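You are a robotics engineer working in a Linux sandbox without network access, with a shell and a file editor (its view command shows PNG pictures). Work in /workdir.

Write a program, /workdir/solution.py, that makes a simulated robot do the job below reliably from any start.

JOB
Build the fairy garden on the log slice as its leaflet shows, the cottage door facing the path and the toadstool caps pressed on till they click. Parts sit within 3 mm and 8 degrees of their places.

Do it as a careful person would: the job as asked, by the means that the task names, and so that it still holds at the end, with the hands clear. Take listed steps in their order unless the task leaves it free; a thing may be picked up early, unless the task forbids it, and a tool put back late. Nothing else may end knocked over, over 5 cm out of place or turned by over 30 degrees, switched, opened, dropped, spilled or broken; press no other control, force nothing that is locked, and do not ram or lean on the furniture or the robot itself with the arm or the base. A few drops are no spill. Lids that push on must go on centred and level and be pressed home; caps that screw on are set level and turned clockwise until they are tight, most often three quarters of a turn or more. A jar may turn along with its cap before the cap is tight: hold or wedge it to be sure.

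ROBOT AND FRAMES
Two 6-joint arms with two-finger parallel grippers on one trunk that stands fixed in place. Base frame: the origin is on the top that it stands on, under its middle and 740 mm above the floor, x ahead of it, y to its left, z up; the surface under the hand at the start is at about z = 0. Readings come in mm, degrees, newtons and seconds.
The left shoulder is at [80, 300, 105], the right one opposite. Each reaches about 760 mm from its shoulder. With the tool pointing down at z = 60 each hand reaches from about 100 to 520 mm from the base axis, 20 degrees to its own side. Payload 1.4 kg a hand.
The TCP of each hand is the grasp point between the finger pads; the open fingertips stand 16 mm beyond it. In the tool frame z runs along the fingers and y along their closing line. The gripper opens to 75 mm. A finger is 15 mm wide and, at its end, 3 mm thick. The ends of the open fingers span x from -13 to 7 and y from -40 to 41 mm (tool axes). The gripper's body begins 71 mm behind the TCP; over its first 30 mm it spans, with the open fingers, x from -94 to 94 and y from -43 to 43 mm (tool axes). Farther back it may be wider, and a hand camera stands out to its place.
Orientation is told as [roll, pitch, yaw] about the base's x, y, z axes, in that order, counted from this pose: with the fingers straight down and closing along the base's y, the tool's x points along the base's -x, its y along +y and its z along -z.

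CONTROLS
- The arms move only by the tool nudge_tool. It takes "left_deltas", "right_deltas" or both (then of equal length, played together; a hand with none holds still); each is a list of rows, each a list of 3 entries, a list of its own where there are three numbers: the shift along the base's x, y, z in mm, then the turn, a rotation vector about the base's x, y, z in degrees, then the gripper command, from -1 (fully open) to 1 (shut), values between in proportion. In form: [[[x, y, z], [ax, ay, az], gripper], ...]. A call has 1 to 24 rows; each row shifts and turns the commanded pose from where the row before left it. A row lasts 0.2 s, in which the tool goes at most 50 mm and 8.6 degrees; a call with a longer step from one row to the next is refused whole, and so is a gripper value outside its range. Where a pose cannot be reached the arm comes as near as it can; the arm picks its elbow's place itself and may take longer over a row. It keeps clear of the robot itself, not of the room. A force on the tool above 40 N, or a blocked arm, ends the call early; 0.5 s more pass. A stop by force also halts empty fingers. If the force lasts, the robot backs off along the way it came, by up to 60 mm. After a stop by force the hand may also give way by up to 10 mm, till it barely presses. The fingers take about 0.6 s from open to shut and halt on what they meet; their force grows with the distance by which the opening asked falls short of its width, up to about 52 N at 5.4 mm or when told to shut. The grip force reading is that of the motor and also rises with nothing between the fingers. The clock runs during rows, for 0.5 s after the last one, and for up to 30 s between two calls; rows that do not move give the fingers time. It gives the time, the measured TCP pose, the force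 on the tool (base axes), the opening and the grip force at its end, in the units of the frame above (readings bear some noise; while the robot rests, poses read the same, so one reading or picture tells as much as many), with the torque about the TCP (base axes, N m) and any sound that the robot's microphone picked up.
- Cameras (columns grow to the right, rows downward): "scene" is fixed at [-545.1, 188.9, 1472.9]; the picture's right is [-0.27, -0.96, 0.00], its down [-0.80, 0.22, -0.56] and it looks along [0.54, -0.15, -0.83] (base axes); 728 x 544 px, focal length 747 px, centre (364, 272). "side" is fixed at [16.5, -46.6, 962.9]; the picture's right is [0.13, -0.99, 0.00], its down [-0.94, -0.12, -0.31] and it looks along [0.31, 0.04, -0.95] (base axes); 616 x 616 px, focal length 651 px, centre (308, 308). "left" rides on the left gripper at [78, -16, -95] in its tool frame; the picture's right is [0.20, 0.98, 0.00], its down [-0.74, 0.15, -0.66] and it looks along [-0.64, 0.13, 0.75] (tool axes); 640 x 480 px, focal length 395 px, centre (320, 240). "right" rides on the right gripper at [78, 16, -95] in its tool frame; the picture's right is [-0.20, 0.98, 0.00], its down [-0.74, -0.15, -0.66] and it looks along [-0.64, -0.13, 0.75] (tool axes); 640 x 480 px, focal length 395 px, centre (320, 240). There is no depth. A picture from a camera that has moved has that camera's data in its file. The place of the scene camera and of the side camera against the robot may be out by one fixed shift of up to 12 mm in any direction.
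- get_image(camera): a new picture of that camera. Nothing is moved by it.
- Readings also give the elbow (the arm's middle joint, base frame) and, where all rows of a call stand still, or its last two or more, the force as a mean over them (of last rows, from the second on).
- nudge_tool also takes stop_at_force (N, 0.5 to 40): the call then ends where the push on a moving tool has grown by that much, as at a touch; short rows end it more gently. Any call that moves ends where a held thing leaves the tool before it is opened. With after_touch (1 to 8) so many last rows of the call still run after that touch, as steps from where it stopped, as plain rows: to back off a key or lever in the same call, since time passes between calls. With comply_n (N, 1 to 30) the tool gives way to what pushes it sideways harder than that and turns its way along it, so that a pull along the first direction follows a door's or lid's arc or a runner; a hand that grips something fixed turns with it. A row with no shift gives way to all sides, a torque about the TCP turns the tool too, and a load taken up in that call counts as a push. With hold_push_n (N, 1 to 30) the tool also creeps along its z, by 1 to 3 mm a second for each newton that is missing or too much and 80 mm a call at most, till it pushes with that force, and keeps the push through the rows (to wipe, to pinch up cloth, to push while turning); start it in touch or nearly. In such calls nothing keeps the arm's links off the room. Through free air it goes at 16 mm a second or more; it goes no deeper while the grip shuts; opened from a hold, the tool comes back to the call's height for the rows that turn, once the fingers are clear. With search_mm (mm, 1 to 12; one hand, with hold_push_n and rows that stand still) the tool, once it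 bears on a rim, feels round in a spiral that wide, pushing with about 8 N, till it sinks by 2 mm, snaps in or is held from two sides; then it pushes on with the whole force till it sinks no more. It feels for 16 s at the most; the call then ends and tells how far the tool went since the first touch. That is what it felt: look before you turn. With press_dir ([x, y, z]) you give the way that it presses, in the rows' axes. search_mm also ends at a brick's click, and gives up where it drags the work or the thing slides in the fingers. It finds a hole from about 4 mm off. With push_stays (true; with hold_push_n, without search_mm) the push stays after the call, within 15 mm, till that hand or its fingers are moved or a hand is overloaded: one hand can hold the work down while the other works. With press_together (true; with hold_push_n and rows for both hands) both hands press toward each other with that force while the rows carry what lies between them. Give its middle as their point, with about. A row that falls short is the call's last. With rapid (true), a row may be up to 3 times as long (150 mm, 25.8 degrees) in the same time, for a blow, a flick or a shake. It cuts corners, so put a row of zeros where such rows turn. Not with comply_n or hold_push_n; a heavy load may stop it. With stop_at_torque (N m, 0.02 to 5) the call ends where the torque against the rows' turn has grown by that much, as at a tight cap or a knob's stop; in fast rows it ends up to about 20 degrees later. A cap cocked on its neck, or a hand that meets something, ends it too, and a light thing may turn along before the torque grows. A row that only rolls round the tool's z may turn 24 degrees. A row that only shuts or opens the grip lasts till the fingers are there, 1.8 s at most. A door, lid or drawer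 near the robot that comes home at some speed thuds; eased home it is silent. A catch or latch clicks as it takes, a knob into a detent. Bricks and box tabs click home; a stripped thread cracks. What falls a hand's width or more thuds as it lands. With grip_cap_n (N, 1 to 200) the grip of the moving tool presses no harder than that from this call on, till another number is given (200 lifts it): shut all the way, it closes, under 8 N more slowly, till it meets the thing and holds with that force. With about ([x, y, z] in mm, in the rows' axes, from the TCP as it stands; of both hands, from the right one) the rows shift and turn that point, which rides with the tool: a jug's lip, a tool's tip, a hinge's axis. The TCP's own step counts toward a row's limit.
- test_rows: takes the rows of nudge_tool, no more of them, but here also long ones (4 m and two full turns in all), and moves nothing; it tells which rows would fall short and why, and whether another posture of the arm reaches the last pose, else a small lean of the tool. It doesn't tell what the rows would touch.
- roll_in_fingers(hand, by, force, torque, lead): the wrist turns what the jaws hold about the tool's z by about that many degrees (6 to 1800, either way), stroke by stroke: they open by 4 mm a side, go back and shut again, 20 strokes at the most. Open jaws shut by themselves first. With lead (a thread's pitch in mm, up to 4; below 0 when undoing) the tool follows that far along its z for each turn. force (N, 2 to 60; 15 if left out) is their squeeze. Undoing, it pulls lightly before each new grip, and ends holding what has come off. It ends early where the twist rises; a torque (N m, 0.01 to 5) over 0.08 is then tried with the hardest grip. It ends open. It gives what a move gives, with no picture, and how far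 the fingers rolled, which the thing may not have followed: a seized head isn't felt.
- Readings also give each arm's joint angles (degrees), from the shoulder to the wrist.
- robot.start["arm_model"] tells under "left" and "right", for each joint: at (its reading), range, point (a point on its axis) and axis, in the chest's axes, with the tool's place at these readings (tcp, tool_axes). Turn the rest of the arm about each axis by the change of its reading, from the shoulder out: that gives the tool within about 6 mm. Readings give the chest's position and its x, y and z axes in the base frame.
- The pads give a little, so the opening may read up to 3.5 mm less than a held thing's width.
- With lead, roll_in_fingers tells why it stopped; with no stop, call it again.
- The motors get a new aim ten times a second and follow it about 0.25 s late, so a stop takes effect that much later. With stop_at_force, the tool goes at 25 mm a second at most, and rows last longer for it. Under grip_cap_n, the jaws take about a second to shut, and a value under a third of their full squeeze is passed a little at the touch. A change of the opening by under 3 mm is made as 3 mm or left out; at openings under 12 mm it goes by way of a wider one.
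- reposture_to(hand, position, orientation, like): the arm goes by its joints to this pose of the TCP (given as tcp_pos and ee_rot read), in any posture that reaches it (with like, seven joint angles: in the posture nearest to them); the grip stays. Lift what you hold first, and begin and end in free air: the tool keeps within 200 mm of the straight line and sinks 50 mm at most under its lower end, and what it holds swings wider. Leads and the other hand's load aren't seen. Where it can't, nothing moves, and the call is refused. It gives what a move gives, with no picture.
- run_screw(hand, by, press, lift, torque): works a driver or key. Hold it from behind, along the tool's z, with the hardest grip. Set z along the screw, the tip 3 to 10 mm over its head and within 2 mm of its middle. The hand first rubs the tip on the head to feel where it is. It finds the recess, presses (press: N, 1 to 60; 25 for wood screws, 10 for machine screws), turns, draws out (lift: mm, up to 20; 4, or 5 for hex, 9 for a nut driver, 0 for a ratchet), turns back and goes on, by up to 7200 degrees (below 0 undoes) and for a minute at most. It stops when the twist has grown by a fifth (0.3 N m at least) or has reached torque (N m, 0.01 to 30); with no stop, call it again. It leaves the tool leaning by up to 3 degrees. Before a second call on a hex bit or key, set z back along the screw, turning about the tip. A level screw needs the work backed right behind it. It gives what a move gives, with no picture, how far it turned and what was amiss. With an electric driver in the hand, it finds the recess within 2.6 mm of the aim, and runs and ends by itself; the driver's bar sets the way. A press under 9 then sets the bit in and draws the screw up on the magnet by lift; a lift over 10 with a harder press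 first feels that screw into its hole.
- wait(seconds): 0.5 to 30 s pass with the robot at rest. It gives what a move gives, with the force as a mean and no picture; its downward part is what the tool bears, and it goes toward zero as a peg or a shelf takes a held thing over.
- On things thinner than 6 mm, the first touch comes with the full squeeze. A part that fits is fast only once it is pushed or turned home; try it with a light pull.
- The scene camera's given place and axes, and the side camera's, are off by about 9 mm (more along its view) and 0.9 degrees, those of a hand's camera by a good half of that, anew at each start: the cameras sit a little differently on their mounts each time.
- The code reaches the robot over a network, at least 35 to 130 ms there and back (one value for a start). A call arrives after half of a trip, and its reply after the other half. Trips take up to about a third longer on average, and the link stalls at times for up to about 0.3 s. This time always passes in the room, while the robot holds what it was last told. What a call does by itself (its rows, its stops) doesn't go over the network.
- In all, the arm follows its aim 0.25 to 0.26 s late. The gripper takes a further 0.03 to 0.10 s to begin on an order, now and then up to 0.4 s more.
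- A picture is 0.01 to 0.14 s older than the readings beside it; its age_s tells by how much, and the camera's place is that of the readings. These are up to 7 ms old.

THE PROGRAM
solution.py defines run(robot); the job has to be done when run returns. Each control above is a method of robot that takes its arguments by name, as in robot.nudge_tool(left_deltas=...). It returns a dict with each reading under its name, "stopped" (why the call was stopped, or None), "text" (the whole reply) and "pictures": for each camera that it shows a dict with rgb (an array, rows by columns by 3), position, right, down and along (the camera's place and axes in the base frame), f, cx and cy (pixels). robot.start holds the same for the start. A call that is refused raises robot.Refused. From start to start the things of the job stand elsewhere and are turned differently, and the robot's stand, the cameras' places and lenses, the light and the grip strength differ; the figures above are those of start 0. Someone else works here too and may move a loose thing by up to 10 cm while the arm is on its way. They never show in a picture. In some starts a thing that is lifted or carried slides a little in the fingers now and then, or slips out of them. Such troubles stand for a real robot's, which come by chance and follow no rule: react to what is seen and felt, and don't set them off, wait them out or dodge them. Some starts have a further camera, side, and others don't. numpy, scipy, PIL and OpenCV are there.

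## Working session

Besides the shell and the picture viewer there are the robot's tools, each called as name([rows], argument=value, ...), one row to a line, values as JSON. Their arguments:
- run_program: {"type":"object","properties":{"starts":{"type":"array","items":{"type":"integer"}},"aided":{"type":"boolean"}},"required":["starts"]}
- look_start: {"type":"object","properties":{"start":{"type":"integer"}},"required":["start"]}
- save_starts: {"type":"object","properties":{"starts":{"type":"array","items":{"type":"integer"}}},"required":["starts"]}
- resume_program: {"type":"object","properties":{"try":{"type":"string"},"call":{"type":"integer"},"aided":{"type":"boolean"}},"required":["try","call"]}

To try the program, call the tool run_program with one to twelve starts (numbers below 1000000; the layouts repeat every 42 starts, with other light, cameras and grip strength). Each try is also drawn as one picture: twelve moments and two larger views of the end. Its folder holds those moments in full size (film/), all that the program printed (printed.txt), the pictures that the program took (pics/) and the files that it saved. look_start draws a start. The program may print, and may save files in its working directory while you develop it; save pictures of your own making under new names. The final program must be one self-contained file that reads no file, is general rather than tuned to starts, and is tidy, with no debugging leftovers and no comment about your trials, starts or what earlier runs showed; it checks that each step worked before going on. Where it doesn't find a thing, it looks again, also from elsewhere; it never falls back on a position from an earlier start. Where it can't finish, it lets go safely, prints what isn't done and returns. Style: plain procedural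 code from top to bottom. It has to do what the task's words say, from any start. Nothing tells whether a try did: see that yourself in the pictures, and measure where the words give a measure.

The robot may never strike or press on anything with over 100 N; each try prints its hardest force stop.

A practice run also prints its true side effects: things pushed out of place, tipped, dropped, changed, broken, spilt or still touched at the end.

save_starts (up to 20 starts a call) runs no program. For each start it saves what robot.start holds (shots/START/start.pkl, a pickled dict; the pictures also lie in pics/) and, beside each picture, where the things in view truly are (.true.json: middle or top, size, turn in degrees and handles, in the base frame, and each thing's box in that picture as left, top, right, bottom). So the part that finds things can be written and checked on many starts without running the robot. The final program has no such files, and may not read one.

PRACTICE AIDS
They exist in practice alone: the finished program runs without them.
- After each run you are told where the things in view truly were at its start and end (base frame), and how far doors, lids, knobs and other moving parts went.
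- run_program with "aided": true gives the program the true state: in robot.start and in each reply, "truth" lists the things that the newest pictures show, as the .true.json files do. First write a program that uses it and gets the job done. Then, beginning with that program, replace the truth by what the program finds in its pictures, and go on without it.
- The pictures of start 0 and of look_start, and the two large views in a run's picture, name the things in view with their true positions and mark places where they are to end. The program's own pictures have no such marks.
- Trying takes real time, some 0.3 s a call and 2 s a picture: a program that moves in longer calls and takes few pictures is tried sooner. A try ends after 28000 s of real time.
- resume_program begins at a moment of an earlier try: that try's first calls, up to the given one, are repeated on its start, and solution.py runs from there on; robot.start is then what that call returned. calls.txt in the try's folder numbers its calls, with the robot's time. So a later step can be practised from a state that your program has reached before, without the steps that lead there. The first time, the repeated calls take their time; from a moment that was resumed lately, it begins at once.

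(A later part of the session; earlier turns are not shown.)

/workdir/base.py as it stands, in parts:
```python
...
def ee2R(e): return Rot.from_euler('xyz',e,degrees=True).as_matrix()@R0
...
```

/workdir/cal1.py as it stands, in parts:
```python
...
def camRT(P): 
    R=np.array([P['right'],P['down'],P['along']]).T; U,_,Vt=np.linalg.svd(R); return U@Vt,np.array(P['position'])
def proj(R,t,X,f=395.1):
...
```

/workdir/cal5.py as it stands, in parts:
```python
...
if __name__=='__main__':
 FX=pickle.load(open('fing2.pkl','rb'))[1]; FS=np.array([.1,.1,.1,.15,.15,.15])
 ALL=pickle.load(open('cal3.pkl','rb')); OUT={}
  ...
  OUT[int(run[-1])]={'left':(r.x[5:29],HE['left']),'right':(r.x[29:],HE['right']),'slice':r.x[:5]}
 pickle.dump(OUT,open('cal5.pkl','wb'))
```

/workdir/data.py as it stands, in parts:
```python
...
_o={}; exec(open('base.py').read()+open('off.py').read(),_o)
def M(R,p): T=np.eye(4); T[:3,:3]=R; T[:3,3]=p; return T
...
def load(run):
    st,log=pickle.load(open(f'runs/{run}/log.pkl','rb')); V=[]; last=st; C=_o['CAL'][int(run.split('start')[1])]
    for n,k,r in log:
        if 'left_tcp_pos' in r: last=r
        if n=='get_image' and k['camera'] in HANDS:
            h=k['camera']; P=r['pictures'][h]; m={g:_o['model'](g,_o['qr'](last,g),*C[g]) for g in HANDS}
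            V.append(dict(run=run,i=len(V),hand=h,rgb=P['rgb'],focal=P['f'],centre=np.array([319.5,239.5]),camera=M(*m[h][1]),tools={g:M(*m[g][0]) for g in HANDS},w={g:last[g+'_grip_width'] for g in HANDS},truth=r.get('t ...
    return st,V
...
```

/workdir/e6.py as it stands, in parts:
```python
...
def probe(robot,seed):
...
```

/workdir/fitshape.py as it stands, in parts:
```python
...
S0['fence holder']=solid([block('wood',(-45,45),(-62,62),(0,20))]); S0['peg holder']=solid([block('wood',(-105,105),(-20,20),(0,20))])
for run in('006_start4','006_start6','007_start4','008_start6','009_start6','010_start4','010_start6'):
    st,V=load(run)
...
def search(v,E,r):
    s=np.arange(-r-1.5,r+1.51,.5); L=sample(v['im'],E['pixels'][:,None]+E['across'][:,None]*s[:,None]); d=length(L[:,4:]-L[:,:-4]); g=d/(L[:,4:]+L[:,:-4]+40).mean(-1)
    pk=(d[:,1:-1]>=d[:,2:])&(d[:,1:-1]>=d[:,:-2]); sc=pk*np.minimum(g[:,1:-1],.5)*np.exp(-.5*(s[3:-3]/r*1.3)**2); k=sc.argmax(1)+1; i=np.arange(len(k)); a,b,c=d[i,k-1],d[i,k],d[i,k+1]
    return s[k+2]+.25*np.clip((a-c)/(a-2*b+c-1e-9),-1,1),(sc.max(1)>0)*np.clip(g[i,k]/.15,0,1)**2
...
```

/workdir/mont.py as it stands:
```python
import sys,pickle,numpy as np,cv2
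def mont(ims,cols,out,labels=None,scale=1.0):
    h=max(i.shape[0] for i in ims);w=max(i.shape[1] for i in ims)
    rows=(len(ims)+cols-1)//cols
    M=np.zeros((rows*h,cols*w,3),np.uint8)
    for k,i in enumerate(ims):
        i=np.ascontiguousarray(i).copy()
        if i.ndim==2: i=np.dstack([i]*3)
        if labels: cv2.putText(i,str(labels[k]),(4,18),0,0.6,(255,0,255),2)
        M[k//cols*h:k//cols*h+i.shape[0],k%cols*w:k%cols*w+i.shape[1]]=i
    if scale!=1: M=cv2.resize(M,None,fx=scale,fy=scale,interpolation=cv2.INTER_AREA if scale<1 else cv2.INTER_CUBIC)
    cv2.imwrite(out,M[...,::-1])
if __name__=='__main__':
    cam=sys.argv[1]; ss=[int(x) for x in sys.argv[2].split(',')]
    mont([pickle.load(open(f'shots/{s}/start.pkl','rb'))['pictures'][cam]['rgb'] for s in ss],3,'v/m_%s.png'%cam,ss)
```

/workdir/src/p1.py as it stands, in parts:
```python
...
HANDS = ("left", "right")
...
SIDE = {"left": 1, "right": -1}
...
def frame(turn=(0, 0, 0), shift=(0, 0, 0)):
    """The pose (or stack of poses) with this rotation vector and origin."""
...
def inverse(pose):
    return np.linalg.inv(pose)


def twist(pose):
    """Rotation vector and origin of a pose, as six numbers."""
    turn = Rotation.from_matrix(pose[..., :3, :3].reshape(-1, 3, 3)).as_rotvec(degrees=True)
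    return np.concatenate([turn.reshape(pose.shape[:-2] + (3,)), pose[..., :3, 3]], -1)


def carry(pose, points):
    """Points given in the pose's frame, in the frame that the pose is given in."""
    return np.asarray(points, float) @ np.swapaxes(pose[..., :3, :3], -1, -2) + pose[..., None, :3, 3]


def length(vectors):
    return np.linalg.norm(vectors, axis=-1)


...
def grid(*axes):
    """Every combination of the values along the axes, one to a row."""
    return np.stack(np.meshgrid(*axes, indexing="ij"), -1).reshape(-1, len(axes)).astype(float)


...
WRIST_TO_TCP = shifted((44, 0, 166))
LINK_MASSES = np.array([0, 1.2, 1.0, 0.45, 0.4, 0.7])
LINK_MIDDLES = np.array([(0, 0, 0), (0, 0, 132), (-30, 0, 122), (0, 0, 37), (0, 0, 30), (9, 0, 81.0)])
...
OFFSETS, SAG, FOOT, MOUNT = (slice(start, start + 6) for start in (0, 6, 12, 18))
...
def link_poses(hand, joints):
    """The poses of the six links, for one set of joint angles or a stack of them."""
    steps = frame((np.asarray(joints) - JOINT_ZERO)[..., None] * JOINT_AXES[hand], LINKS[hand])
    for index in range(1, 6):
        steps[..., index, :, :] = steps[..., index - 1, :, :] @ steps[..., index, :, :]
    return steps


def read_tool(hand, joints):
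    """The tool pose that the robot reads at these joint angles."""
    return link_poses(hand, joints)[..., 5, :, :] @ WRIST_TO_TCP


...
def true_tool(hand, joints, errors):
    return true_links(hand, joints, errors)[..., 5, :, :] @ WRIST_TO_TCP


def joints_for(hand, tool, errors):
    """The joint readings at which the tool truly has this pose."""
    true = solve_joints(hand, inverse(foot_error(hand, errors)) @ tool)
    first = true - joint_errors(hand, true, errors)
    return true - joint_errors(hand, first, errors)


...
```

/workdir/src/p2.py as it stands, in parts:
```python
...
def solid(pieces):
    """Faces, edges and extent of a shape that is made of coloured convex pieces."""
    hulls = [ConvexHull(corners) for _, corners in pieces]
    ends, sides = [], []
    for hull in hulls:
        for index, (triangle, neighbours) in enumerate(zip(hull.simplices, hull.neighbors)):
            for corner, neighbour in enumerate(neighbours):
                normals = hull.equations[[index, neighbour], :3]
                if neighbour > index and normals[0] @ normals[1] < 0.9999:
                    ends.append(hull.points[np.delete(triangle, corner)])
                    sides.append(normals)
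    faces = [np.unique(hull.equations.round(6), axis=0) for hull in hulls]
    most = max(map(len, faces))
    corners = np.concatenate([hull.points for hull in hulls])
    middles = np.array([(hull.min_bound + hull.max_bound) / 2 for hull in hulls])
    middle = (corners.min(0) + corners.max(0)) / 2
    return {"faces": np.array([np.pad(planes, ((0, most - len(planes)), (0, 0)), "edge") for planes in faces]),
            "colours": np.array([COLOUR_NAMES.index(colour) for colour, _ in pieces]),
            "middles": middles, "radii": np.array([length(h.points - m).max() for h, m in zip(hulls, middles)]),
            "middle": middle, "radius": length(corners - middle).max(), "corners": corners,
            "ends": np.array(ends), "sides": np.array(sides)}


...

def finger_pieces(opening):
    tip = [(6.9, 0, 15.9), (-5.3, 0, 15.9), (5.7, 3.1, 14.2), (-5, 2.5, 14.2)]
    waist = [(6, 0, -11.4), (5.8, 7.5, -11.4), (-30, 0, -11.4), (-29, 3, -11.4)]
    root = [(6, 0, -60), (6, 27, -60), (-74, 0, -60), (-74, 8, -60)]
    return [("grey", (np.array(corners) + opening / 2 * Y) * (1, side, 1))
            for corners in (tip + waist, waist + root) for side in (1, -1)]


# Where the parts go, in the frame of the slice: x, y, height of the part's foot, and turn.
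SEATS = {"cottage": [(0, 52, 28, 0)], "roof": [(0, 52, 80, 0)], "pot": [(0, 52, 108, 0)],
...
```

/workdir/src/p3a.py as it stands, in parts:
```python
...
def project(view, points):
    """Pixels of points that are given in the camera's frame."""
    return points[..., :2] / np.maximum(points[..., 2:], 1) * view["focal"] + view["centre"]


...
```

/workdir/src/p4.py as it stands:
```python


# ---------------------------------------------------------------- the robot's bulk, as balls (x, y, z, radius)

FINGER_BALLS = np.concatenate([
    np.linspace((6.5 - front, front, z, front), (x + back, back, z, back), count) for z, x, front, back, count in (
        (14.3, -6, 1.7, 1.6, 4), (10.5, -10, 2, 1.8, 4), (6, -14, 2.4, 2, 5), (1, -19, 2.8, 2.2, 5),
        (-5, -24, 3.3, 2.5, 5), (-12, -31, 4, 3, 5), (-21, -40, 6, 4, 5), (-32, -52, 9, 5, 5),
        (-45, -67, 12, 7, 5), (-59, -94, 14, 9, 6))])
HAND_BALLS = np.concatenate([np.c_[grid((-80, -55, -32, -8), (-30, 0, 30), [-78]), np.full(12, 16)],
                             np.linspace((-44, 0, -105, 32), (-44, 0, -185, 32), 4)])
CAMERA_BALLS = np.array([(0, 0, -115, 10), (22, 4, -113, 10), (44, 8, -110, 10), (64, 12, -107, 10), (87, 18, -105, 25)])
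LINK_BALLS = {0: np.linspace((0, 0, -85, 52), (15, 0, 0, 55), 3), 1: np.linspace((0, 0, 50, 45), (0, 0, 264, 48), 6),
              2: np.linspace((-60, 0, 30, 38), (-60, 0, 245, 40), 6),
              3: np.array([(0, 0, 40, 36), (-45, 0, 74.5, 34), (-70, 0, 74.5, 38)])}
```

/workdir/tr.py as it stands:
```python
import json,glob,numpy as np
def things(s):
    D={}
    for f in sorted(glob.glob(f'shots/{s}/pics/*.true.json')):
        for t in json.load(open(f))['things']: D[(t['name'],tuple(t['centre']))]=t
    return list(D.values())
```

View /workdir/v/a.png

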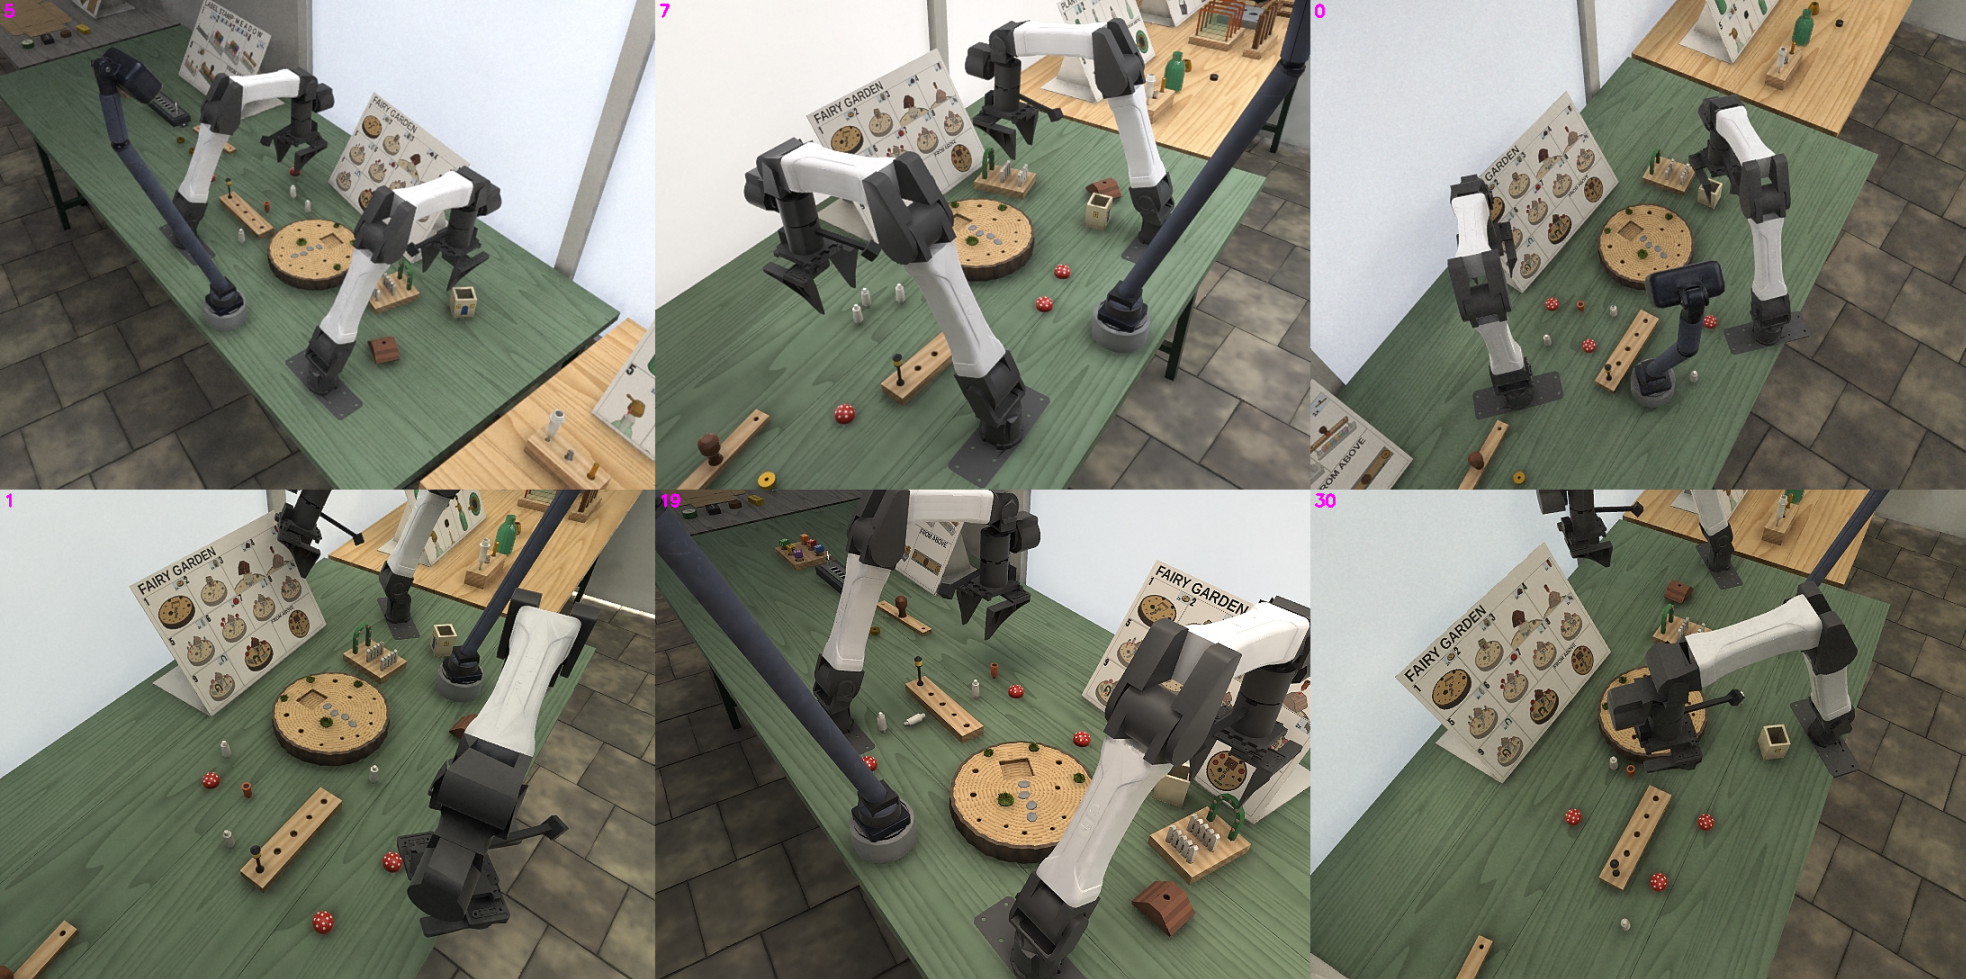

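```bash
cd /workdir; cat > t.py <<'E'
import pickle,re
exec(open('src/p1.py').read()); exec(open('src/p4.py').read())
from scipy.optimize import minimize
def balls(h,q,w=75):
    L=link_poses(h,q); T=L[5]@WRIST_TO_TCP
    F=np.concatenate([(FINGER_BALLS+[0,w/2,0,0])*[1,s,1,1] for s in(1,-1)])
    return {**{f'L{k}':np.c_[carry(L[k],b[:,:3]),b[:,3]] for k,b in LINK_BALLS.items()},**{n:np.c_[carry(T,b[:,:3]),b[:,3]] for n,b in (('F',F),('H',HAND_BALLS),('C',CAMERA_BALLS*[1,-SIDE[h],1,1]))}}
def seg(A,p,q):
    d=q-p; t=np.clip(((A[...,:3]-p[...,None,:])*d[...,None,:]).sum(-1)/(d*d).sum(-1)[...,None],0,1); return length(A[...,:3]-p[...,None,:]-t[...,None]*d[...,None,:])-A[...,3]
for s in(5,7):
  D=pickle.load(open(f'runs/010_start{s}/probe.pkl','rb')); A=[];y=[];L=[]
  for h,Q,t,o in D:
    m=re.search(r'row (\d+): ([^;)]*)',t); k=int(m[1])-1 if m else 24
    for i in range(max(0,k-3),min(k+1,24)):
        if i==k and 'other' in m[2]: continue
        Bq=balls(h,Q[i]); A.append(np.concatenate([Bq[n] for n in('F','H','C','L3')])); y.append(i==k); L.append(link_poses(h,Q[i])[:3,:3,3])
  A=np.array(A);y=np.array(y);L=np.array(L); names=np.array(['F']*(2*len(FINGER_BALLS))+['H']*len(HAND_BALLS)+['C']*5+['W']*3)
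  g0=seg(A,L[:,0]*[1,1,0],L[:,0]); g1=seg(A,L[:,1],L[:,2]); g2=seg(A,np.zeros(3),np.array([0,0,50.]))
  def G(x): 
    p=np.array([x[6],x[7],100]); return np.stack([g0-x[0],g1-x[1],g2-x[2],seg(A,p,p+700*np.array([x[3]/100,x[4]/100,1]))-x[5]])
  def f(x): g=G(x).min((0,2)); return np.log1p(np.exp(np.where(y,g,-g)/4)).clip(0,6).sum()
  r=min((minimize(f,[50,40,50,a,b,35,0,0],method='Powell',options=dict(xtol=.05,ftol=1e-3)) for a,b in((-40,0),(-90,30),(-90,-30))),key=lambda r:r.fun); print(s,r.x.round(),r.fun)
  g=G(r.x); gm=g.min((0,2)); w=g.min(2).argmin(0); b=g.min(0).argmin(1)
  print('miss',[(int(gm[i]),int(w[i]),str(names[b[i]])) for i in np.nonzero(y&(gm>4))[0]]); print('false',[(int(gm[i]),int(w[i]),str(names[b[i]])) for i in np.nonzero(~y&(gm<-4))[0]])
E
timeout 550 python t.py
```

```text
5 [ 52.  22.  10. -43.  -1.  14.  13.   2.] 192.42200856387922
miss [(51, 0, 'F'), (9, 3, 'F'), (70, 3, 'W'), (40, 0, 'F'), (33, 0, 'W'), (9, 3, 'F'), (7, 0, 'F'), (18, 3, 'H'), (6, 3, 'F'), (19, 3, 'W'), (94, 3, 'F'), (5, 3, 'F'), (17, 0, 'C'), (6, 3, 'W'), (15, 0, 'F'), (7, 0, 'F'), (6, 0, 'C'), (5, 1, 'C'), (8, 0, 'F'), (17, 3, 'W'), (19, 0, 'F'), (9, 0, 'C'), (5, 3, 'F'), (51, 0, 'F'), (11, 0, 'C'), (49, 0, 'F'), (16, 1, 'C'), (8, 0, 'F'), (4, 3, 'F'), (8, 0, 'F'), (7, 0, 'F'), (6, 0, 'C')]
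false [(-4, 3, 'C'), (-5, 0, 'C'), (-10, 0, 'C'), (-14, 3, 'C'), (-8, 0, 'C'), (-11, 3, 'C'), (-12, 3, 'C'), (-5, 0, 'C'), (-5, 0, 'C'), (-6, 3, 'C'), (-5, 3, 'C'), (-4, 3, 'C'), (-6, 0, 'C'), (-4, 0, 'C')]
7 [ -4.  33.  44. -36.   7.  15.   2.  -9.] 186.91169787829722
miss [(42, 1, 'F'), (16, 1, 'F'), (4, 2, 'F'), (6, 3, 'F'), (13, 1, 'F'), (11, 1, 'C'), (8, 1, 'C'), (5, 1, 'C'), (49, 3, 'W'), (5, 1, 'C'), (13, 1, 'C'), (12, 2, 'C'), (12, 1, 'F'), (26, 1, 'F'), (13, 1, 'F'), (5, 3, 'F'), (8, 2, 'F'), (6, 3, 'F'), (9, 1, 'F'), (31, 1, 'C'), (8, 3, 'F'), (21, 2, 'C'), (25, 1, 'C'), (40, 2, 'F'), (4, 3, 'F'), (4, 2, 'F'), (4, 3, 'F'), (23, 1, 'W'), (16, 1, 'F')]
false [(-7, 1, 'C'), (-9, 3, 'C'), (-5, 3, 'C'), (-4, 3, 'C'), (-8, 3, 'C'), (-5, 1, 'C'), (-8, 1, 'C'), (-4, 3, 'C'), (-7, 3, 'C'), (-4, 1, 'C'), (-6, 1, 'C'), (-7, 1, 'C'), (-7, 3, 'C'), (-7, 3, 'C'), (-4, 2, 'F')]
```

```bash
cd /workdir; df -h . | tail -1; ls runs/010_start4 runs/010_start4/pics | head -20; cat > t.py <<'E'
from tr import *; import cv2
im=np.full((800,1300,3),255,'u1'); P=lambda x,y:(int(650-y*.75),int(650-x*.75))
col={'log slice':(0,140,255),'toadstool stem':(120,120,120),'toadstool cap':(0,0,255),'chimney pot':(0,80,160),'toy lantern':(0,0,0),'fairy cottage':(255,0,0),'cottage roof':(255,0,255),'picket fence':(0,160,0),'rose arch':(0,220,0)}
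R=[]
for s in range(42):
    T=things(s); sl=[t for t in T if t['name']=='log slice']
    for t in T:
        if t['name'] in col:
            cv2.circle(im,P(*t['centre'][:2]),7 if 'log' in t['name'] else 3,col[t['name']],-1)
            if sl: R.append(np.hypot(*(np.array(t['centre'][:2])-sl[0]['centre'][:2])))
        if 'leaflet' in t['name']:
            a=np.radians(t['yaw']); u=np.array([np.cos(a),np.sin(a)]);v=np.array([-u[1],u[0]]); c=np.array(t['centre'][:2])
            cv2.line(im,P(*(c+u*t['size'][0]/2+v*38)),P(*(c-u*t['size'][0]/2+v*38)),(200,200,0) if 'fairy' in t['name'] else (200,200,200),1)
for y in(300,-300):
    for r in(50,260): cv2.circle(im,P(60,y),int(r*.75),(0,0,0),1)
cv2.circle(im,P(0,0),35,(0,0,0),1); cv2.imwrite('v/a.png',im); print(np.percentile(R,[50,90,99,100]))
E
python t.py
```

```text
/dev/vda        252G  2.8G   79G   4% /
runs/010_start4:
calls.txt
film
film.png
log.pkl
pics
printed.txt
say.txt
solution.py

runs/010_start4/pics:
000_left.json
000_left.png
000_right.json
000_right.png
000_scene.json
000_scene.png
000_side.json
000_side.png
007_right.json
[264.50611002 396.77688938 480.32425288 516.38164181]
```

View /workdir/v/a.png

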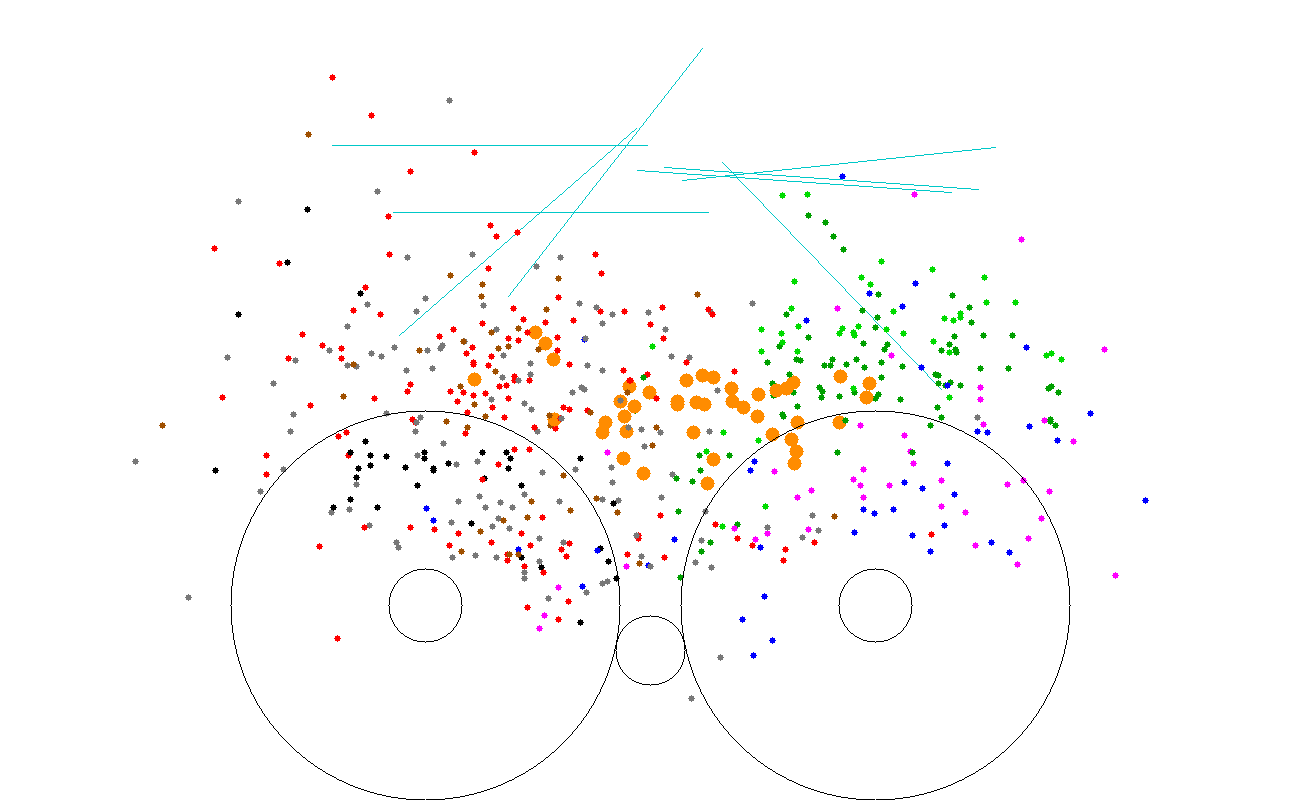

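```bash
cd /workdir; python - <<'E'
import pickle,numpy as np
from mont import mont
from data import *
st,V=load('007_start4'); print([round(v['w'][v['hand']]) for v in V[:12]])
exec(open('src/p2.py').read().split("# Where the parts")[0].replace('COLOUR_NAMES.index(colour)','0'))
ims=[]
for i in (0,1,2,3,6,9):
    v=V[i]; im=(255*(v['rgb']/255.)**.6).astype('u1'); T=inverse(v['camera'])@v['tools'][v['hand']]
    for _,c in finger_pieces(v['w'][v['hand']]):
        cv2.polylines(im,[cv2.convexHull(project(v,carry(T,c)).astype('i4'))],True,(255,0,0),1)
    ims.append(im)
mont(ims,3,'v/a.png',scale=.8)
for h in HANDS:
    HE=__import__('data')._o['CAL'][6][h][1]; print(h,twist(M(*HE)).round(2))
P,Xs=pickle.load(open('fing2.pkl','rb'))
for h in HANDS:
    A=np.array([Xs[k] for k in Xs if k[1]==h]); print(h,A.mean(0).round(2),A.std(0).round(2))
    HE=pickle.load(open('cal5.pkl','rb'))[4][h][1]; print(twist(M(*HE)).round(2))
for s in (0,1,2,3,4,6):
    st=pickle.load(open(f'shots/{s}/start.pkl','rb')); h='left'; P=st['pictures'][h]
    T=M(B.ee2R(st[h+'_ee_rot']),st[h+'_tcp_pos']); C=M(np.array([P['right'],P['down'],P['along']]).T,P['position']); print(s,twist(inverse(T)@C).round(2),P['f'],P['cx'],P['cy'],P['rgb'].shape,st[h+'_grip_width'])
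E
```

```text
[75, 56, 38, 19, 0, 75, 75, 56, 38, 19, 0, 75]
left [-34.38 -28.    74.73  78.4  -16.9  -94.21]
right [-29.44 -36.26  96.83  77.26  14.84 -96.04]
left [-0.04  0.02  0.08 -0.03  0.54 -1.3 ] [0.28 0.29 0.31 4.08 2.9  4.97]
[-34.32 -28.01  74.65  78.46 -16.86 -94.28]
right [-0.04 -0.02 -0.09  0.27  1.11  1.16] [0.25 0.29 0.27 4.2  3.05 4.41]
[-29.45 -36.17  96.83  77.07  14.88 -95.96]
0 [-34.41 -27.94  74.63  78.19 -15.23 -94.33] 395.1 320.0 240.0 (480, 640, 3) 75.0
1 [-34.4  -28.02  74.65  71.3  -14.15 -86.33] 395.1 320.0 240.0 (480, 640, 3) 75.0
2 [-34.38 -27.97  74.59  77.7  -16.93 -94.24] 395.1 320.0 240.0 (480, 640, 3) 75.0
3 [-34.34 -28.01  74.61  78.53 -15.43 -94.36] 395.1 320.0 240.0 (480, 640, 3) 75.0
4 [-34.25 -27.97  74.65  79.23 -16.43 -94.04] 395.1 320.0 240.0 (480, 640, 3) 75.0
6 [-34.36 -27.97  74.66  78.86 -16.23 -93.89] 395.1 320.0 240.0 (480, 640, 3) 75.1
```

View /workdir/v/a.png

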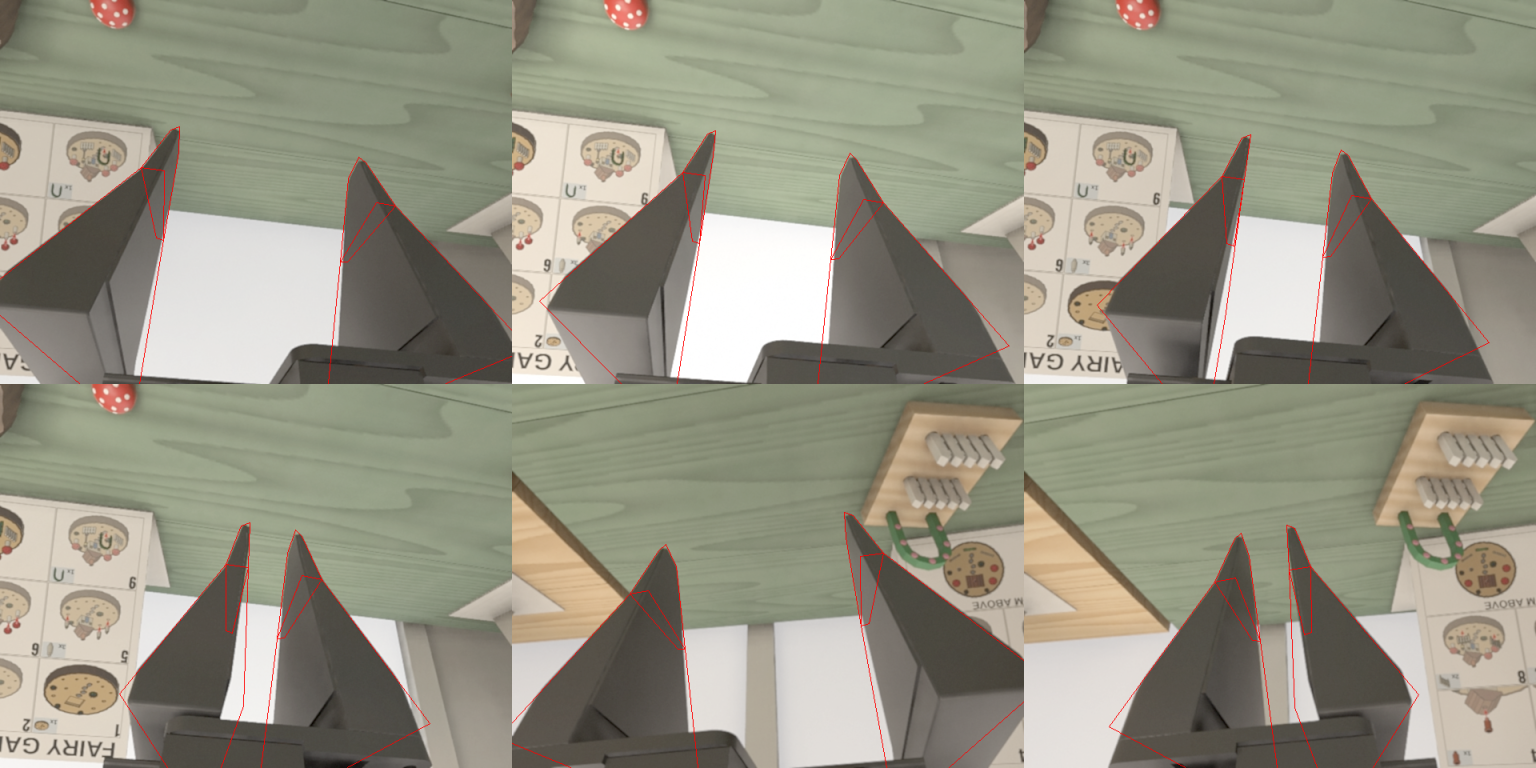

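```bash
cd /workdir; python - <<'E'
import pickle,numpy as np
from data import *
P,Xs=pickle.load(open('fing2.pkl','rb')); C=pickle.load(open('cal5.pkl','rb'))[4]
for h in HANDS:
  A=[]
  for s in range(60):
    st=pickle.load(open(f'shots/{s}/start.pkl','rb')); P=st['pictures'][h]
    T=M(B.ee2R(st[h+'_ee_rot']),st[h+'_tcp_pos']); Cm=M(np.array([P['right'],P['down'],P['along']]).T,P['position']); g=twist(inverse(T)@Cm)
    A.append(np.r_[g,Xs[(s,h)][3:]+C[h][1][1],P['f']])
  A=np.array(A); print(h,A.mean(0).round(2),A.std(0).round(2)); print([np.corrcoef(A[:,3+i],A[:,6+i])[0,1].round(2) for i in range(3)], (A[:,6:9]-A[:,3:6]).mean(0).round(2),(A[:,6:9]-A[:,3:6]).std(0).round(2))
  print(A[:12,3:9].round(1))
E
```

```text
left [-34.37 -27.96  74.69  77.89 -16.25 -94.01  78.43 -16.32 -95.58 395.1 ] [0.07 0.06 0.06 1.15 0.76 1.08 4.08 2.9  4.97 0.  ]
[np.float64(-0.26), np.float64(-0.08), np.float64(-0.3)] [ 0.54 -0.07 -1.57] [4.52 3.06 5.39]
[[  78.2  -15.2  -94.3   78.9  -12.4  -98.2]
 [  71.3  -14.1  -86.3   83.1  -18.2 -106.2]
 [  77.7  -16.9  -94.2   78.8  -17.5  -93.4]
 [  78.5  -15.4  -94.4   79.9  -14.6 -105.6]
 [  79.2  -16.4  -94.    74.2  -20.1  -94.1]
 [  78.3  -15.2  -94.4   76.5  -18.4  -96.5]
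 [  78.9  -16.2  -93.9   80.2  -16.9  -99.8]
 [  78.3  -15.1  -94.1   73.1  -13.3  -90.2]
 [  77.1  -16.4  -94.2   77.6  -20.6  -96.9]
 [  76.9  -16.5  -94.3   79.8  -15.4  -94.2]
 [  77.1  -16.6  -94.5   75.1  -14.9  -87.4]
 [  77.4  -17.2  -94.3   84.9  -13.4 -100.9]]
right [-29.51 -36.25  96.81  77.71  16.26 -96.01  77.34  15.99 -94.8  395.1 ] [0.07 0.08 0.06 0.94 0.9  0.3  4.2  3.05 4.41 0.  ]
[np.float64(0.17), np.float64(0.04), np.float64(-0.21)] [-0.37 -0.27  1.21] [4.14 3.14 4.48]
[[  77.6   14.9  -96.    81.7   16.7  -98.4]
 [  76.7   15.2  -95.6   75.    17.1  -92. ]
 [  78.2   17.2  -95.8   74.9   13.7  -84.2]
 [  77.2   15.1  -96.1   71.6   13.1  -93.6]
 [  76.1   16.5  -96.3   74.3   19.8  -94.4]
 [  77.3   14.9  -96.3   80.6   17.2  -90.5]
 [  76.5   16.5  -96.6   74.7   10.5  -91.7]
 [  77.5   14.7  -96.    81.3   13.5  -94.4]
 [  79.2   16.2  -95.8   75.9   16.4 -100. ]
 [  79.    16.3  -96.    74.5   14.6  -90.6]
 [  78.6   16.6  -95.7   84.1   16.5 -103.3]
 [  78.7   17.5  -96.1   88.    17.4  -95.6]]
```

```bash
cd /workdir; python - <<'E'
import re
s=open('src/p2.py').read()
a=s.index('def finger_pieces'); b=s.index('# Where the parts go')
s=s[:a]+'''def finger_pieces(opening):
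    tip = [(6.9, 0.1, 15.9), (-5.3, 0.1, 15.9), (5.7, 3.1, 14.2), (-5, 2.5, 14.2)]
    waist = [(6, 0.1, -11.4), (5.8, 7.5, -11.4), (-30.1, 0.9, -11.4), (-29, 3, -11.4)]
    root = [(6, 0.1, -45), (6, 21.4, -45), (-61, 3.1, -45), (-60, 6, -45)]
    return [("grey", (np.array(corners) + opening / 2 * Y) * (1, side, 1))
            for corners in (tip + waist, waist + root) for side in (1, -1)]


'''+s[b:]
open('src/p2.py','w').write(s)
s=open('src/p1.py').read()
s=s.replace('''LINK_MASSES =''','''CAMERA_MOUNT = {"left": frame((-34.37, -27.96, 74.69), (78, -16, -95)),
                "right": frame((-29.51, -36.25, 96.81), (78, 16, -95))}
LINK_MASSES =''')
s=s.replace('''def joints_for(''','''def true_mount(hand, errors):
    return CAMERA_MOUNT[hand] @ frame(errors[MOUNT][:3], errors[MOUNT][3:])


def true_camera(hand, joints, errors):
    return true_tool(hand, joints, errors) @ true_mount(hand, errors)


def joints_for(''')
open('src/p1.py','w').write(s)
E
cat > src/p4.py <<'E'


# ---------------------------------------------------------------- the robot's bulk, as balls (x, y, z, radius)

FINGER_BALLS = np.concatenate([
    np.linspace((6.5 - front, front, z, front), (x + back, back, z, back), count) for z, x, front, back, count in (
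        (14.3, -6, 1.7, 1.6, 4), (10.5, -10, 2, 1.8, 4), (6, -14, 2.4, 2, 5), (1, -19, 2.8, 2.2, 5),
        (-5, -24, 3.3, 2.5, 5), (-12, -31, 4, 3, 5), (-21, -40, 6, 4, 5), (-32, -52, 9, 5, 5),
        (-45, -67, 12, 7, 5), (-59, -94, 14, 9, 6))])
HAND_BALLS = np.concatenate([np.c_[grid((-80, -55, -32, -8), (-30, 0, 30), [-78]), np.full(12, 16)],
                             np.linspace((-44, 0, -105, 32), (-44, 0, -185, 32), 4)])
CAMERA_BALLS = np.array([(0, 0, -115, 10), (22, 4, -113, 10), (44, 8, -110, 10), (64, 12, -107, 10), (87, 18, -105, 22)])
LINK_BALLS = [np.linspace((0, 0, -85, 48), (10, 0, 0, 50), 3), np.linspace((0, 0, 45, 38), (0, 0, 264, 42), 6),
              np.linspace((-60, 0, 30, 38), (-60, 0, 245, 40), 6),
              np.array([(0, 0, 40, 36), (-45, 0, 74.5, 34), (-70, 0, 74.5, 38)])]
MAST_BALLS = np.concatenate([np.c_[grid((-17, 17), (-17, 17), (10, 32)), np.full(8, 25)],
                             [(0, 0, 70, 38), (0, 0, 100, 30), (-10, 0, 130, 20)]])
E
cat > sv.py <<'E'
COLOUR_NAMES="bark wood dark stone leaf cream shade blue yellow brown orange black white red green paper grey".split()
exec(open('src/p1.py').read()); exec(open('src/p2.py').read()); exec(open('src/p4.py').read())
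from tr import things
h='left'; rng=np.random.default_rng(0); N=400000
Q=np.c_[rng.integers(-24,24,N)*5,rng.integers(-8,5,N)*5,rng.integers(6,30,N)*5,rng.integers(0,17,N)*5,rng.integers(6,31,N)*5,rng.integers(-22,23,N)*5].astype(float)
T=read_tool(h,Q); C=T@CAMERA_MOUNT[h]
HB=np.r_[HAND_BALLS,CAMERA_BALLS*[1,-1,1,1],[(0,40,16,3),(0,-40,16,3),(-85,50,-59,14),(-85,-50,-59,14)]]
Bp=carry(T,HB[:,:3]); low=(Bp[...,2]-HB[:,3]).min(1); rad=(length(Bp[...,:2]-[60,300])+HB[:,3]).max(1)
L=link_poses(h,Q); own=np.concatenate([np.concatenate([carry(L[:,k],LINK_BALLS[k][:,:3]),np.broadcast_to(LINK_BALLS[k][:,3:],(N,len(LINK_BALLS[k]),1))],-1) for k in (0,1)],1)
ok=(low>285)&(rad<310)&(C[:,2,2]<-.3)&(C[:,2,3]<470)
ok[ok]=(length(Bp[ok][:,:,None]-own[ok][:,None,:,:3])-HB[:,3][:,None]-own[ok][:,None,:,3]).min((1,2))>25
Q=Q[ok];C=C[ok];own=own[ok]; print(len(Q))
m=np.zeros((480,640),'u1'); K=lambda p:p[...,:2]/np.maximum(p[...,2:],1)*395.1+[319.5,239.5]
for _,c in finger_pieces(75): cv2.fillConvexPoly(m,cv2.convexHull(K(carry(inverse(CAMERA_MOUNT[h]),c)).astype('i4')),1)
m[370:]=1; m[:1]=m[:,:1]=m[:,-1:]=1; m=cv2.dilate(m,np.ones((41,41)))
P=grid(np.arange(-120,780,30),np.arange(-350,800,30),[15]); r=length(P[:,:2]-[60,300]); 
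pts=np.array([t['centre'][:2] for s in range(42) for t in things(s) if any(k in t['name'] for k in('toadstool','chimney','cottage','lantern','fence','arch'))]); pts=np.r_[pts,pts*[1,-1]]
d=cKDTree(pts).query(P[:,:2],4)[0].mean(1); w=np.clip(1.3-d/100,0,1)*np.where(P[:,1]>-40,1,0)*(r>60)*(length(P[:,:2])>50)
sl=(abs(P[:,0]-330)<150)&(abs(P[:,1])<320); w=w+sl*.5; P=P[w>0];w=w[w>0]
Pc=carry(inverse(C),P); U=K(Pc); ins=(Pc[...,2]>50)&(U>0).all(-1)&(U<[639,479]).all(-1); Ui=np.clip(U,0,[639,479]).astype(int); vis=ins&(m[Ui[...,1],Ui[...,0]]==0)
D=P-C[:,None,:3,3]; dd=length(D); Dn=D/dd[...,None]
for k in range(own.shape[1]):
    b=own[:,k,None,:3]-C[:,None,:3,3]; t=np.clip((b*Dn).sum(-1),0,dd); vis&=length(b-t[...,None]*Dn)>own[:,k,None,3]+5
q=vis*np.clip(480/dd,0,1)
def val(s): return ((1-np.exp(-s*.9))*w).sum(-1)
S=list(rng.integers(0,len(Q),10))
for it in range(5):
    for j in range(len(S)):
        rest=sum(q[i] for n,i in enumerate(S) if n!=j); S[j]=val(rest+q).argmax()
    print(val(q[S].sum(0))/w.sum())
import itertools
R=Q[S]; order=[int(np.argmin(R[:,0]))]
best=min((sum(abs(np.diff(R[p],axis=0)*[1.5,1,1,1,1,.6]).max(1)),list(p)) for p in (rng.permutation(len(S)) for _ in range(60000))); R=R[best[1]]
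print(R.astype(int).tolist(),best[0]); print(twist(C[S][best[1]])[:,3:].round(),np.degrees(np.arccos(-C[S][best[1]][:,2,2])).round())
im=np.full((800,1300,3),255,'u1'); PP=lambda x,y:(int(650-y*.75),int(650-x*.75))
for p,n in zip(P,vis[S].sum(0)): cv2.putText(im,str(n),PP(*p[:2]),0,.45,(0,0,255) if n<2 else (0,0,0),1)
cv2.circle(im,PP(60,300),37,(0,0,0),1); cv2.imwrite('v/a.png',im[:,:1000])
E
sed -i 's/N=400000/N=150000/' sv.py; time python sv.py
```

```text
484
0.818929906360806
0.8240693123244089
0.8240693123244089
0.8240693123244089
0.8240693123244089
[[90, -40, 95, 80, 90, 95], [90, -40, 95, 80, 90, 95], [30, -35, 85, 80, 80, 95], [15, -30, 90, 80, 80, 110], [-15, -30, 90, 80, 100, 105], [-15, -35, 95, 80, 65, 85], [-15, -40, 100, 75, 75, 105], [-25, -30, 100, 80, 40, 105], [-35, -30, 90, 80, 120, -100], [-110, -25, 95, 80, 55, 105]] 485.5
[[-60. 162. 413.]
 [-60. 162. 413.]
 [107. 122. 466.]
 [217. 134. 448.]
 [290. 259. 413.]
 [204. 192. 433.]
 [234. 214. 435.]
 [254. 250. 469.]
 [ 79. 486. 454.]
 [120. 527. 450.]] [48. 48. 46. 30. 47. 38. 34. 17. 42. 13.]
real	0m2.471s
user	0m2.290s
sys	0m0.375s
```

View /workdir/v/a.png

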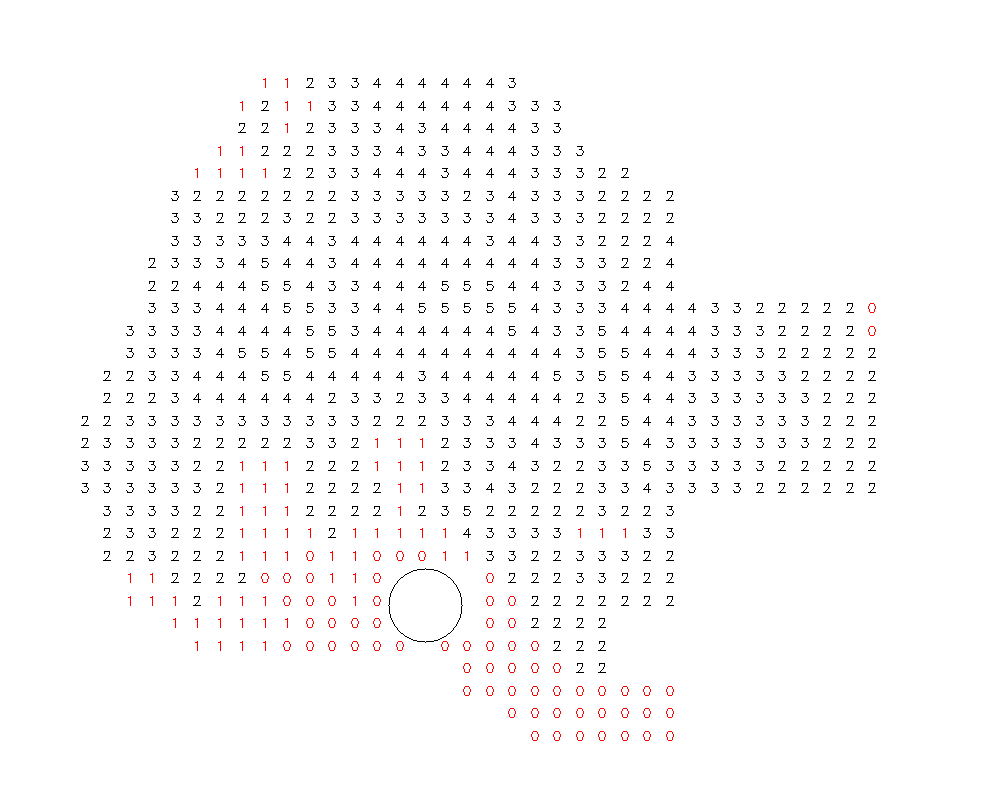

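```bash
cd /workdir; python - <<'E'
s=open('sv.py').read()
s=s.replace("N=150000","N=150000").replace("Q=np.c_[rng.integers(-24,24,N)*5,rng.integers(-8,5,N)*5,rng.integers(6,30,N)*5,rng.integers(0,17,N)*5,rng.integers(6,31,N)*5,rng.integers(-22,23,N)*5].astype(float)",
"Q=np.c_[rng.integers(-24,22,N)*5,rng.integers(-8,-1,N)*5,rng.integers(12,23,N)*5,rng.integers(13,18,N)*5,rng.integers(6,31,N)*5,rng.integers(-22,23,N)*5].astype(float)").replace("rad<310","rad<330").replace("C[:,2,3]<470","C[:,2,3]<500")
s=s.replace("Q=Q[ok];C=C[ok];own=own[ok]","ok&=np.cumsum(ok)<9000; Q=Q[ok];C=C[ok];own=own[ok]").replace("np.exp(-s*.9)","np.exp(-s*1.2)").replace("len(Q),10))","len(Q),11))")
open('sv.py','w').write(s)
E
time python sv.py
```

```text
8999
0.9376276401489223
0.9414056560640273
0.9419827306209496
0.9419827306209496
0.9419827306209496
[[-110, -30, 95, 85, 50, 110], [-60, -40, 95, 85, 80, 105], [-50, -25, 95, 85, 35, 110], [-45, -35, 90, 85, 90, 90], [-10, -40, 90, 85, 75, 80], [20, -35, 85, 85, 85, 95], [45, -35, 90, 85, 75, 95], [30, -40, 90, 85, 100, 110], [55, -35, 95, 85, 65, 110], [60, -35, 95, 85, 65, 100], [85, -40, 90, 85, 90, 95]] 417.5
[[126. 498. 469.]
 [234. 353. 432.]
 [269. 361. 485.]
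 [246. 313. 410.]
 [157. 178. 428.]
 [141. 137. 448.]
 [ 55. 115. 442.]
 [147. 140. 435.]
 [ 41. 103. 452.]
 [  8. 117. 444.]
 [-49. 169. 427.]] [10. 33. 18. 48. 50. 45. 36. 46. 18. 24. 48.]
real	0m9.361s
user	0m7.023s
sys	0m2.404s
```

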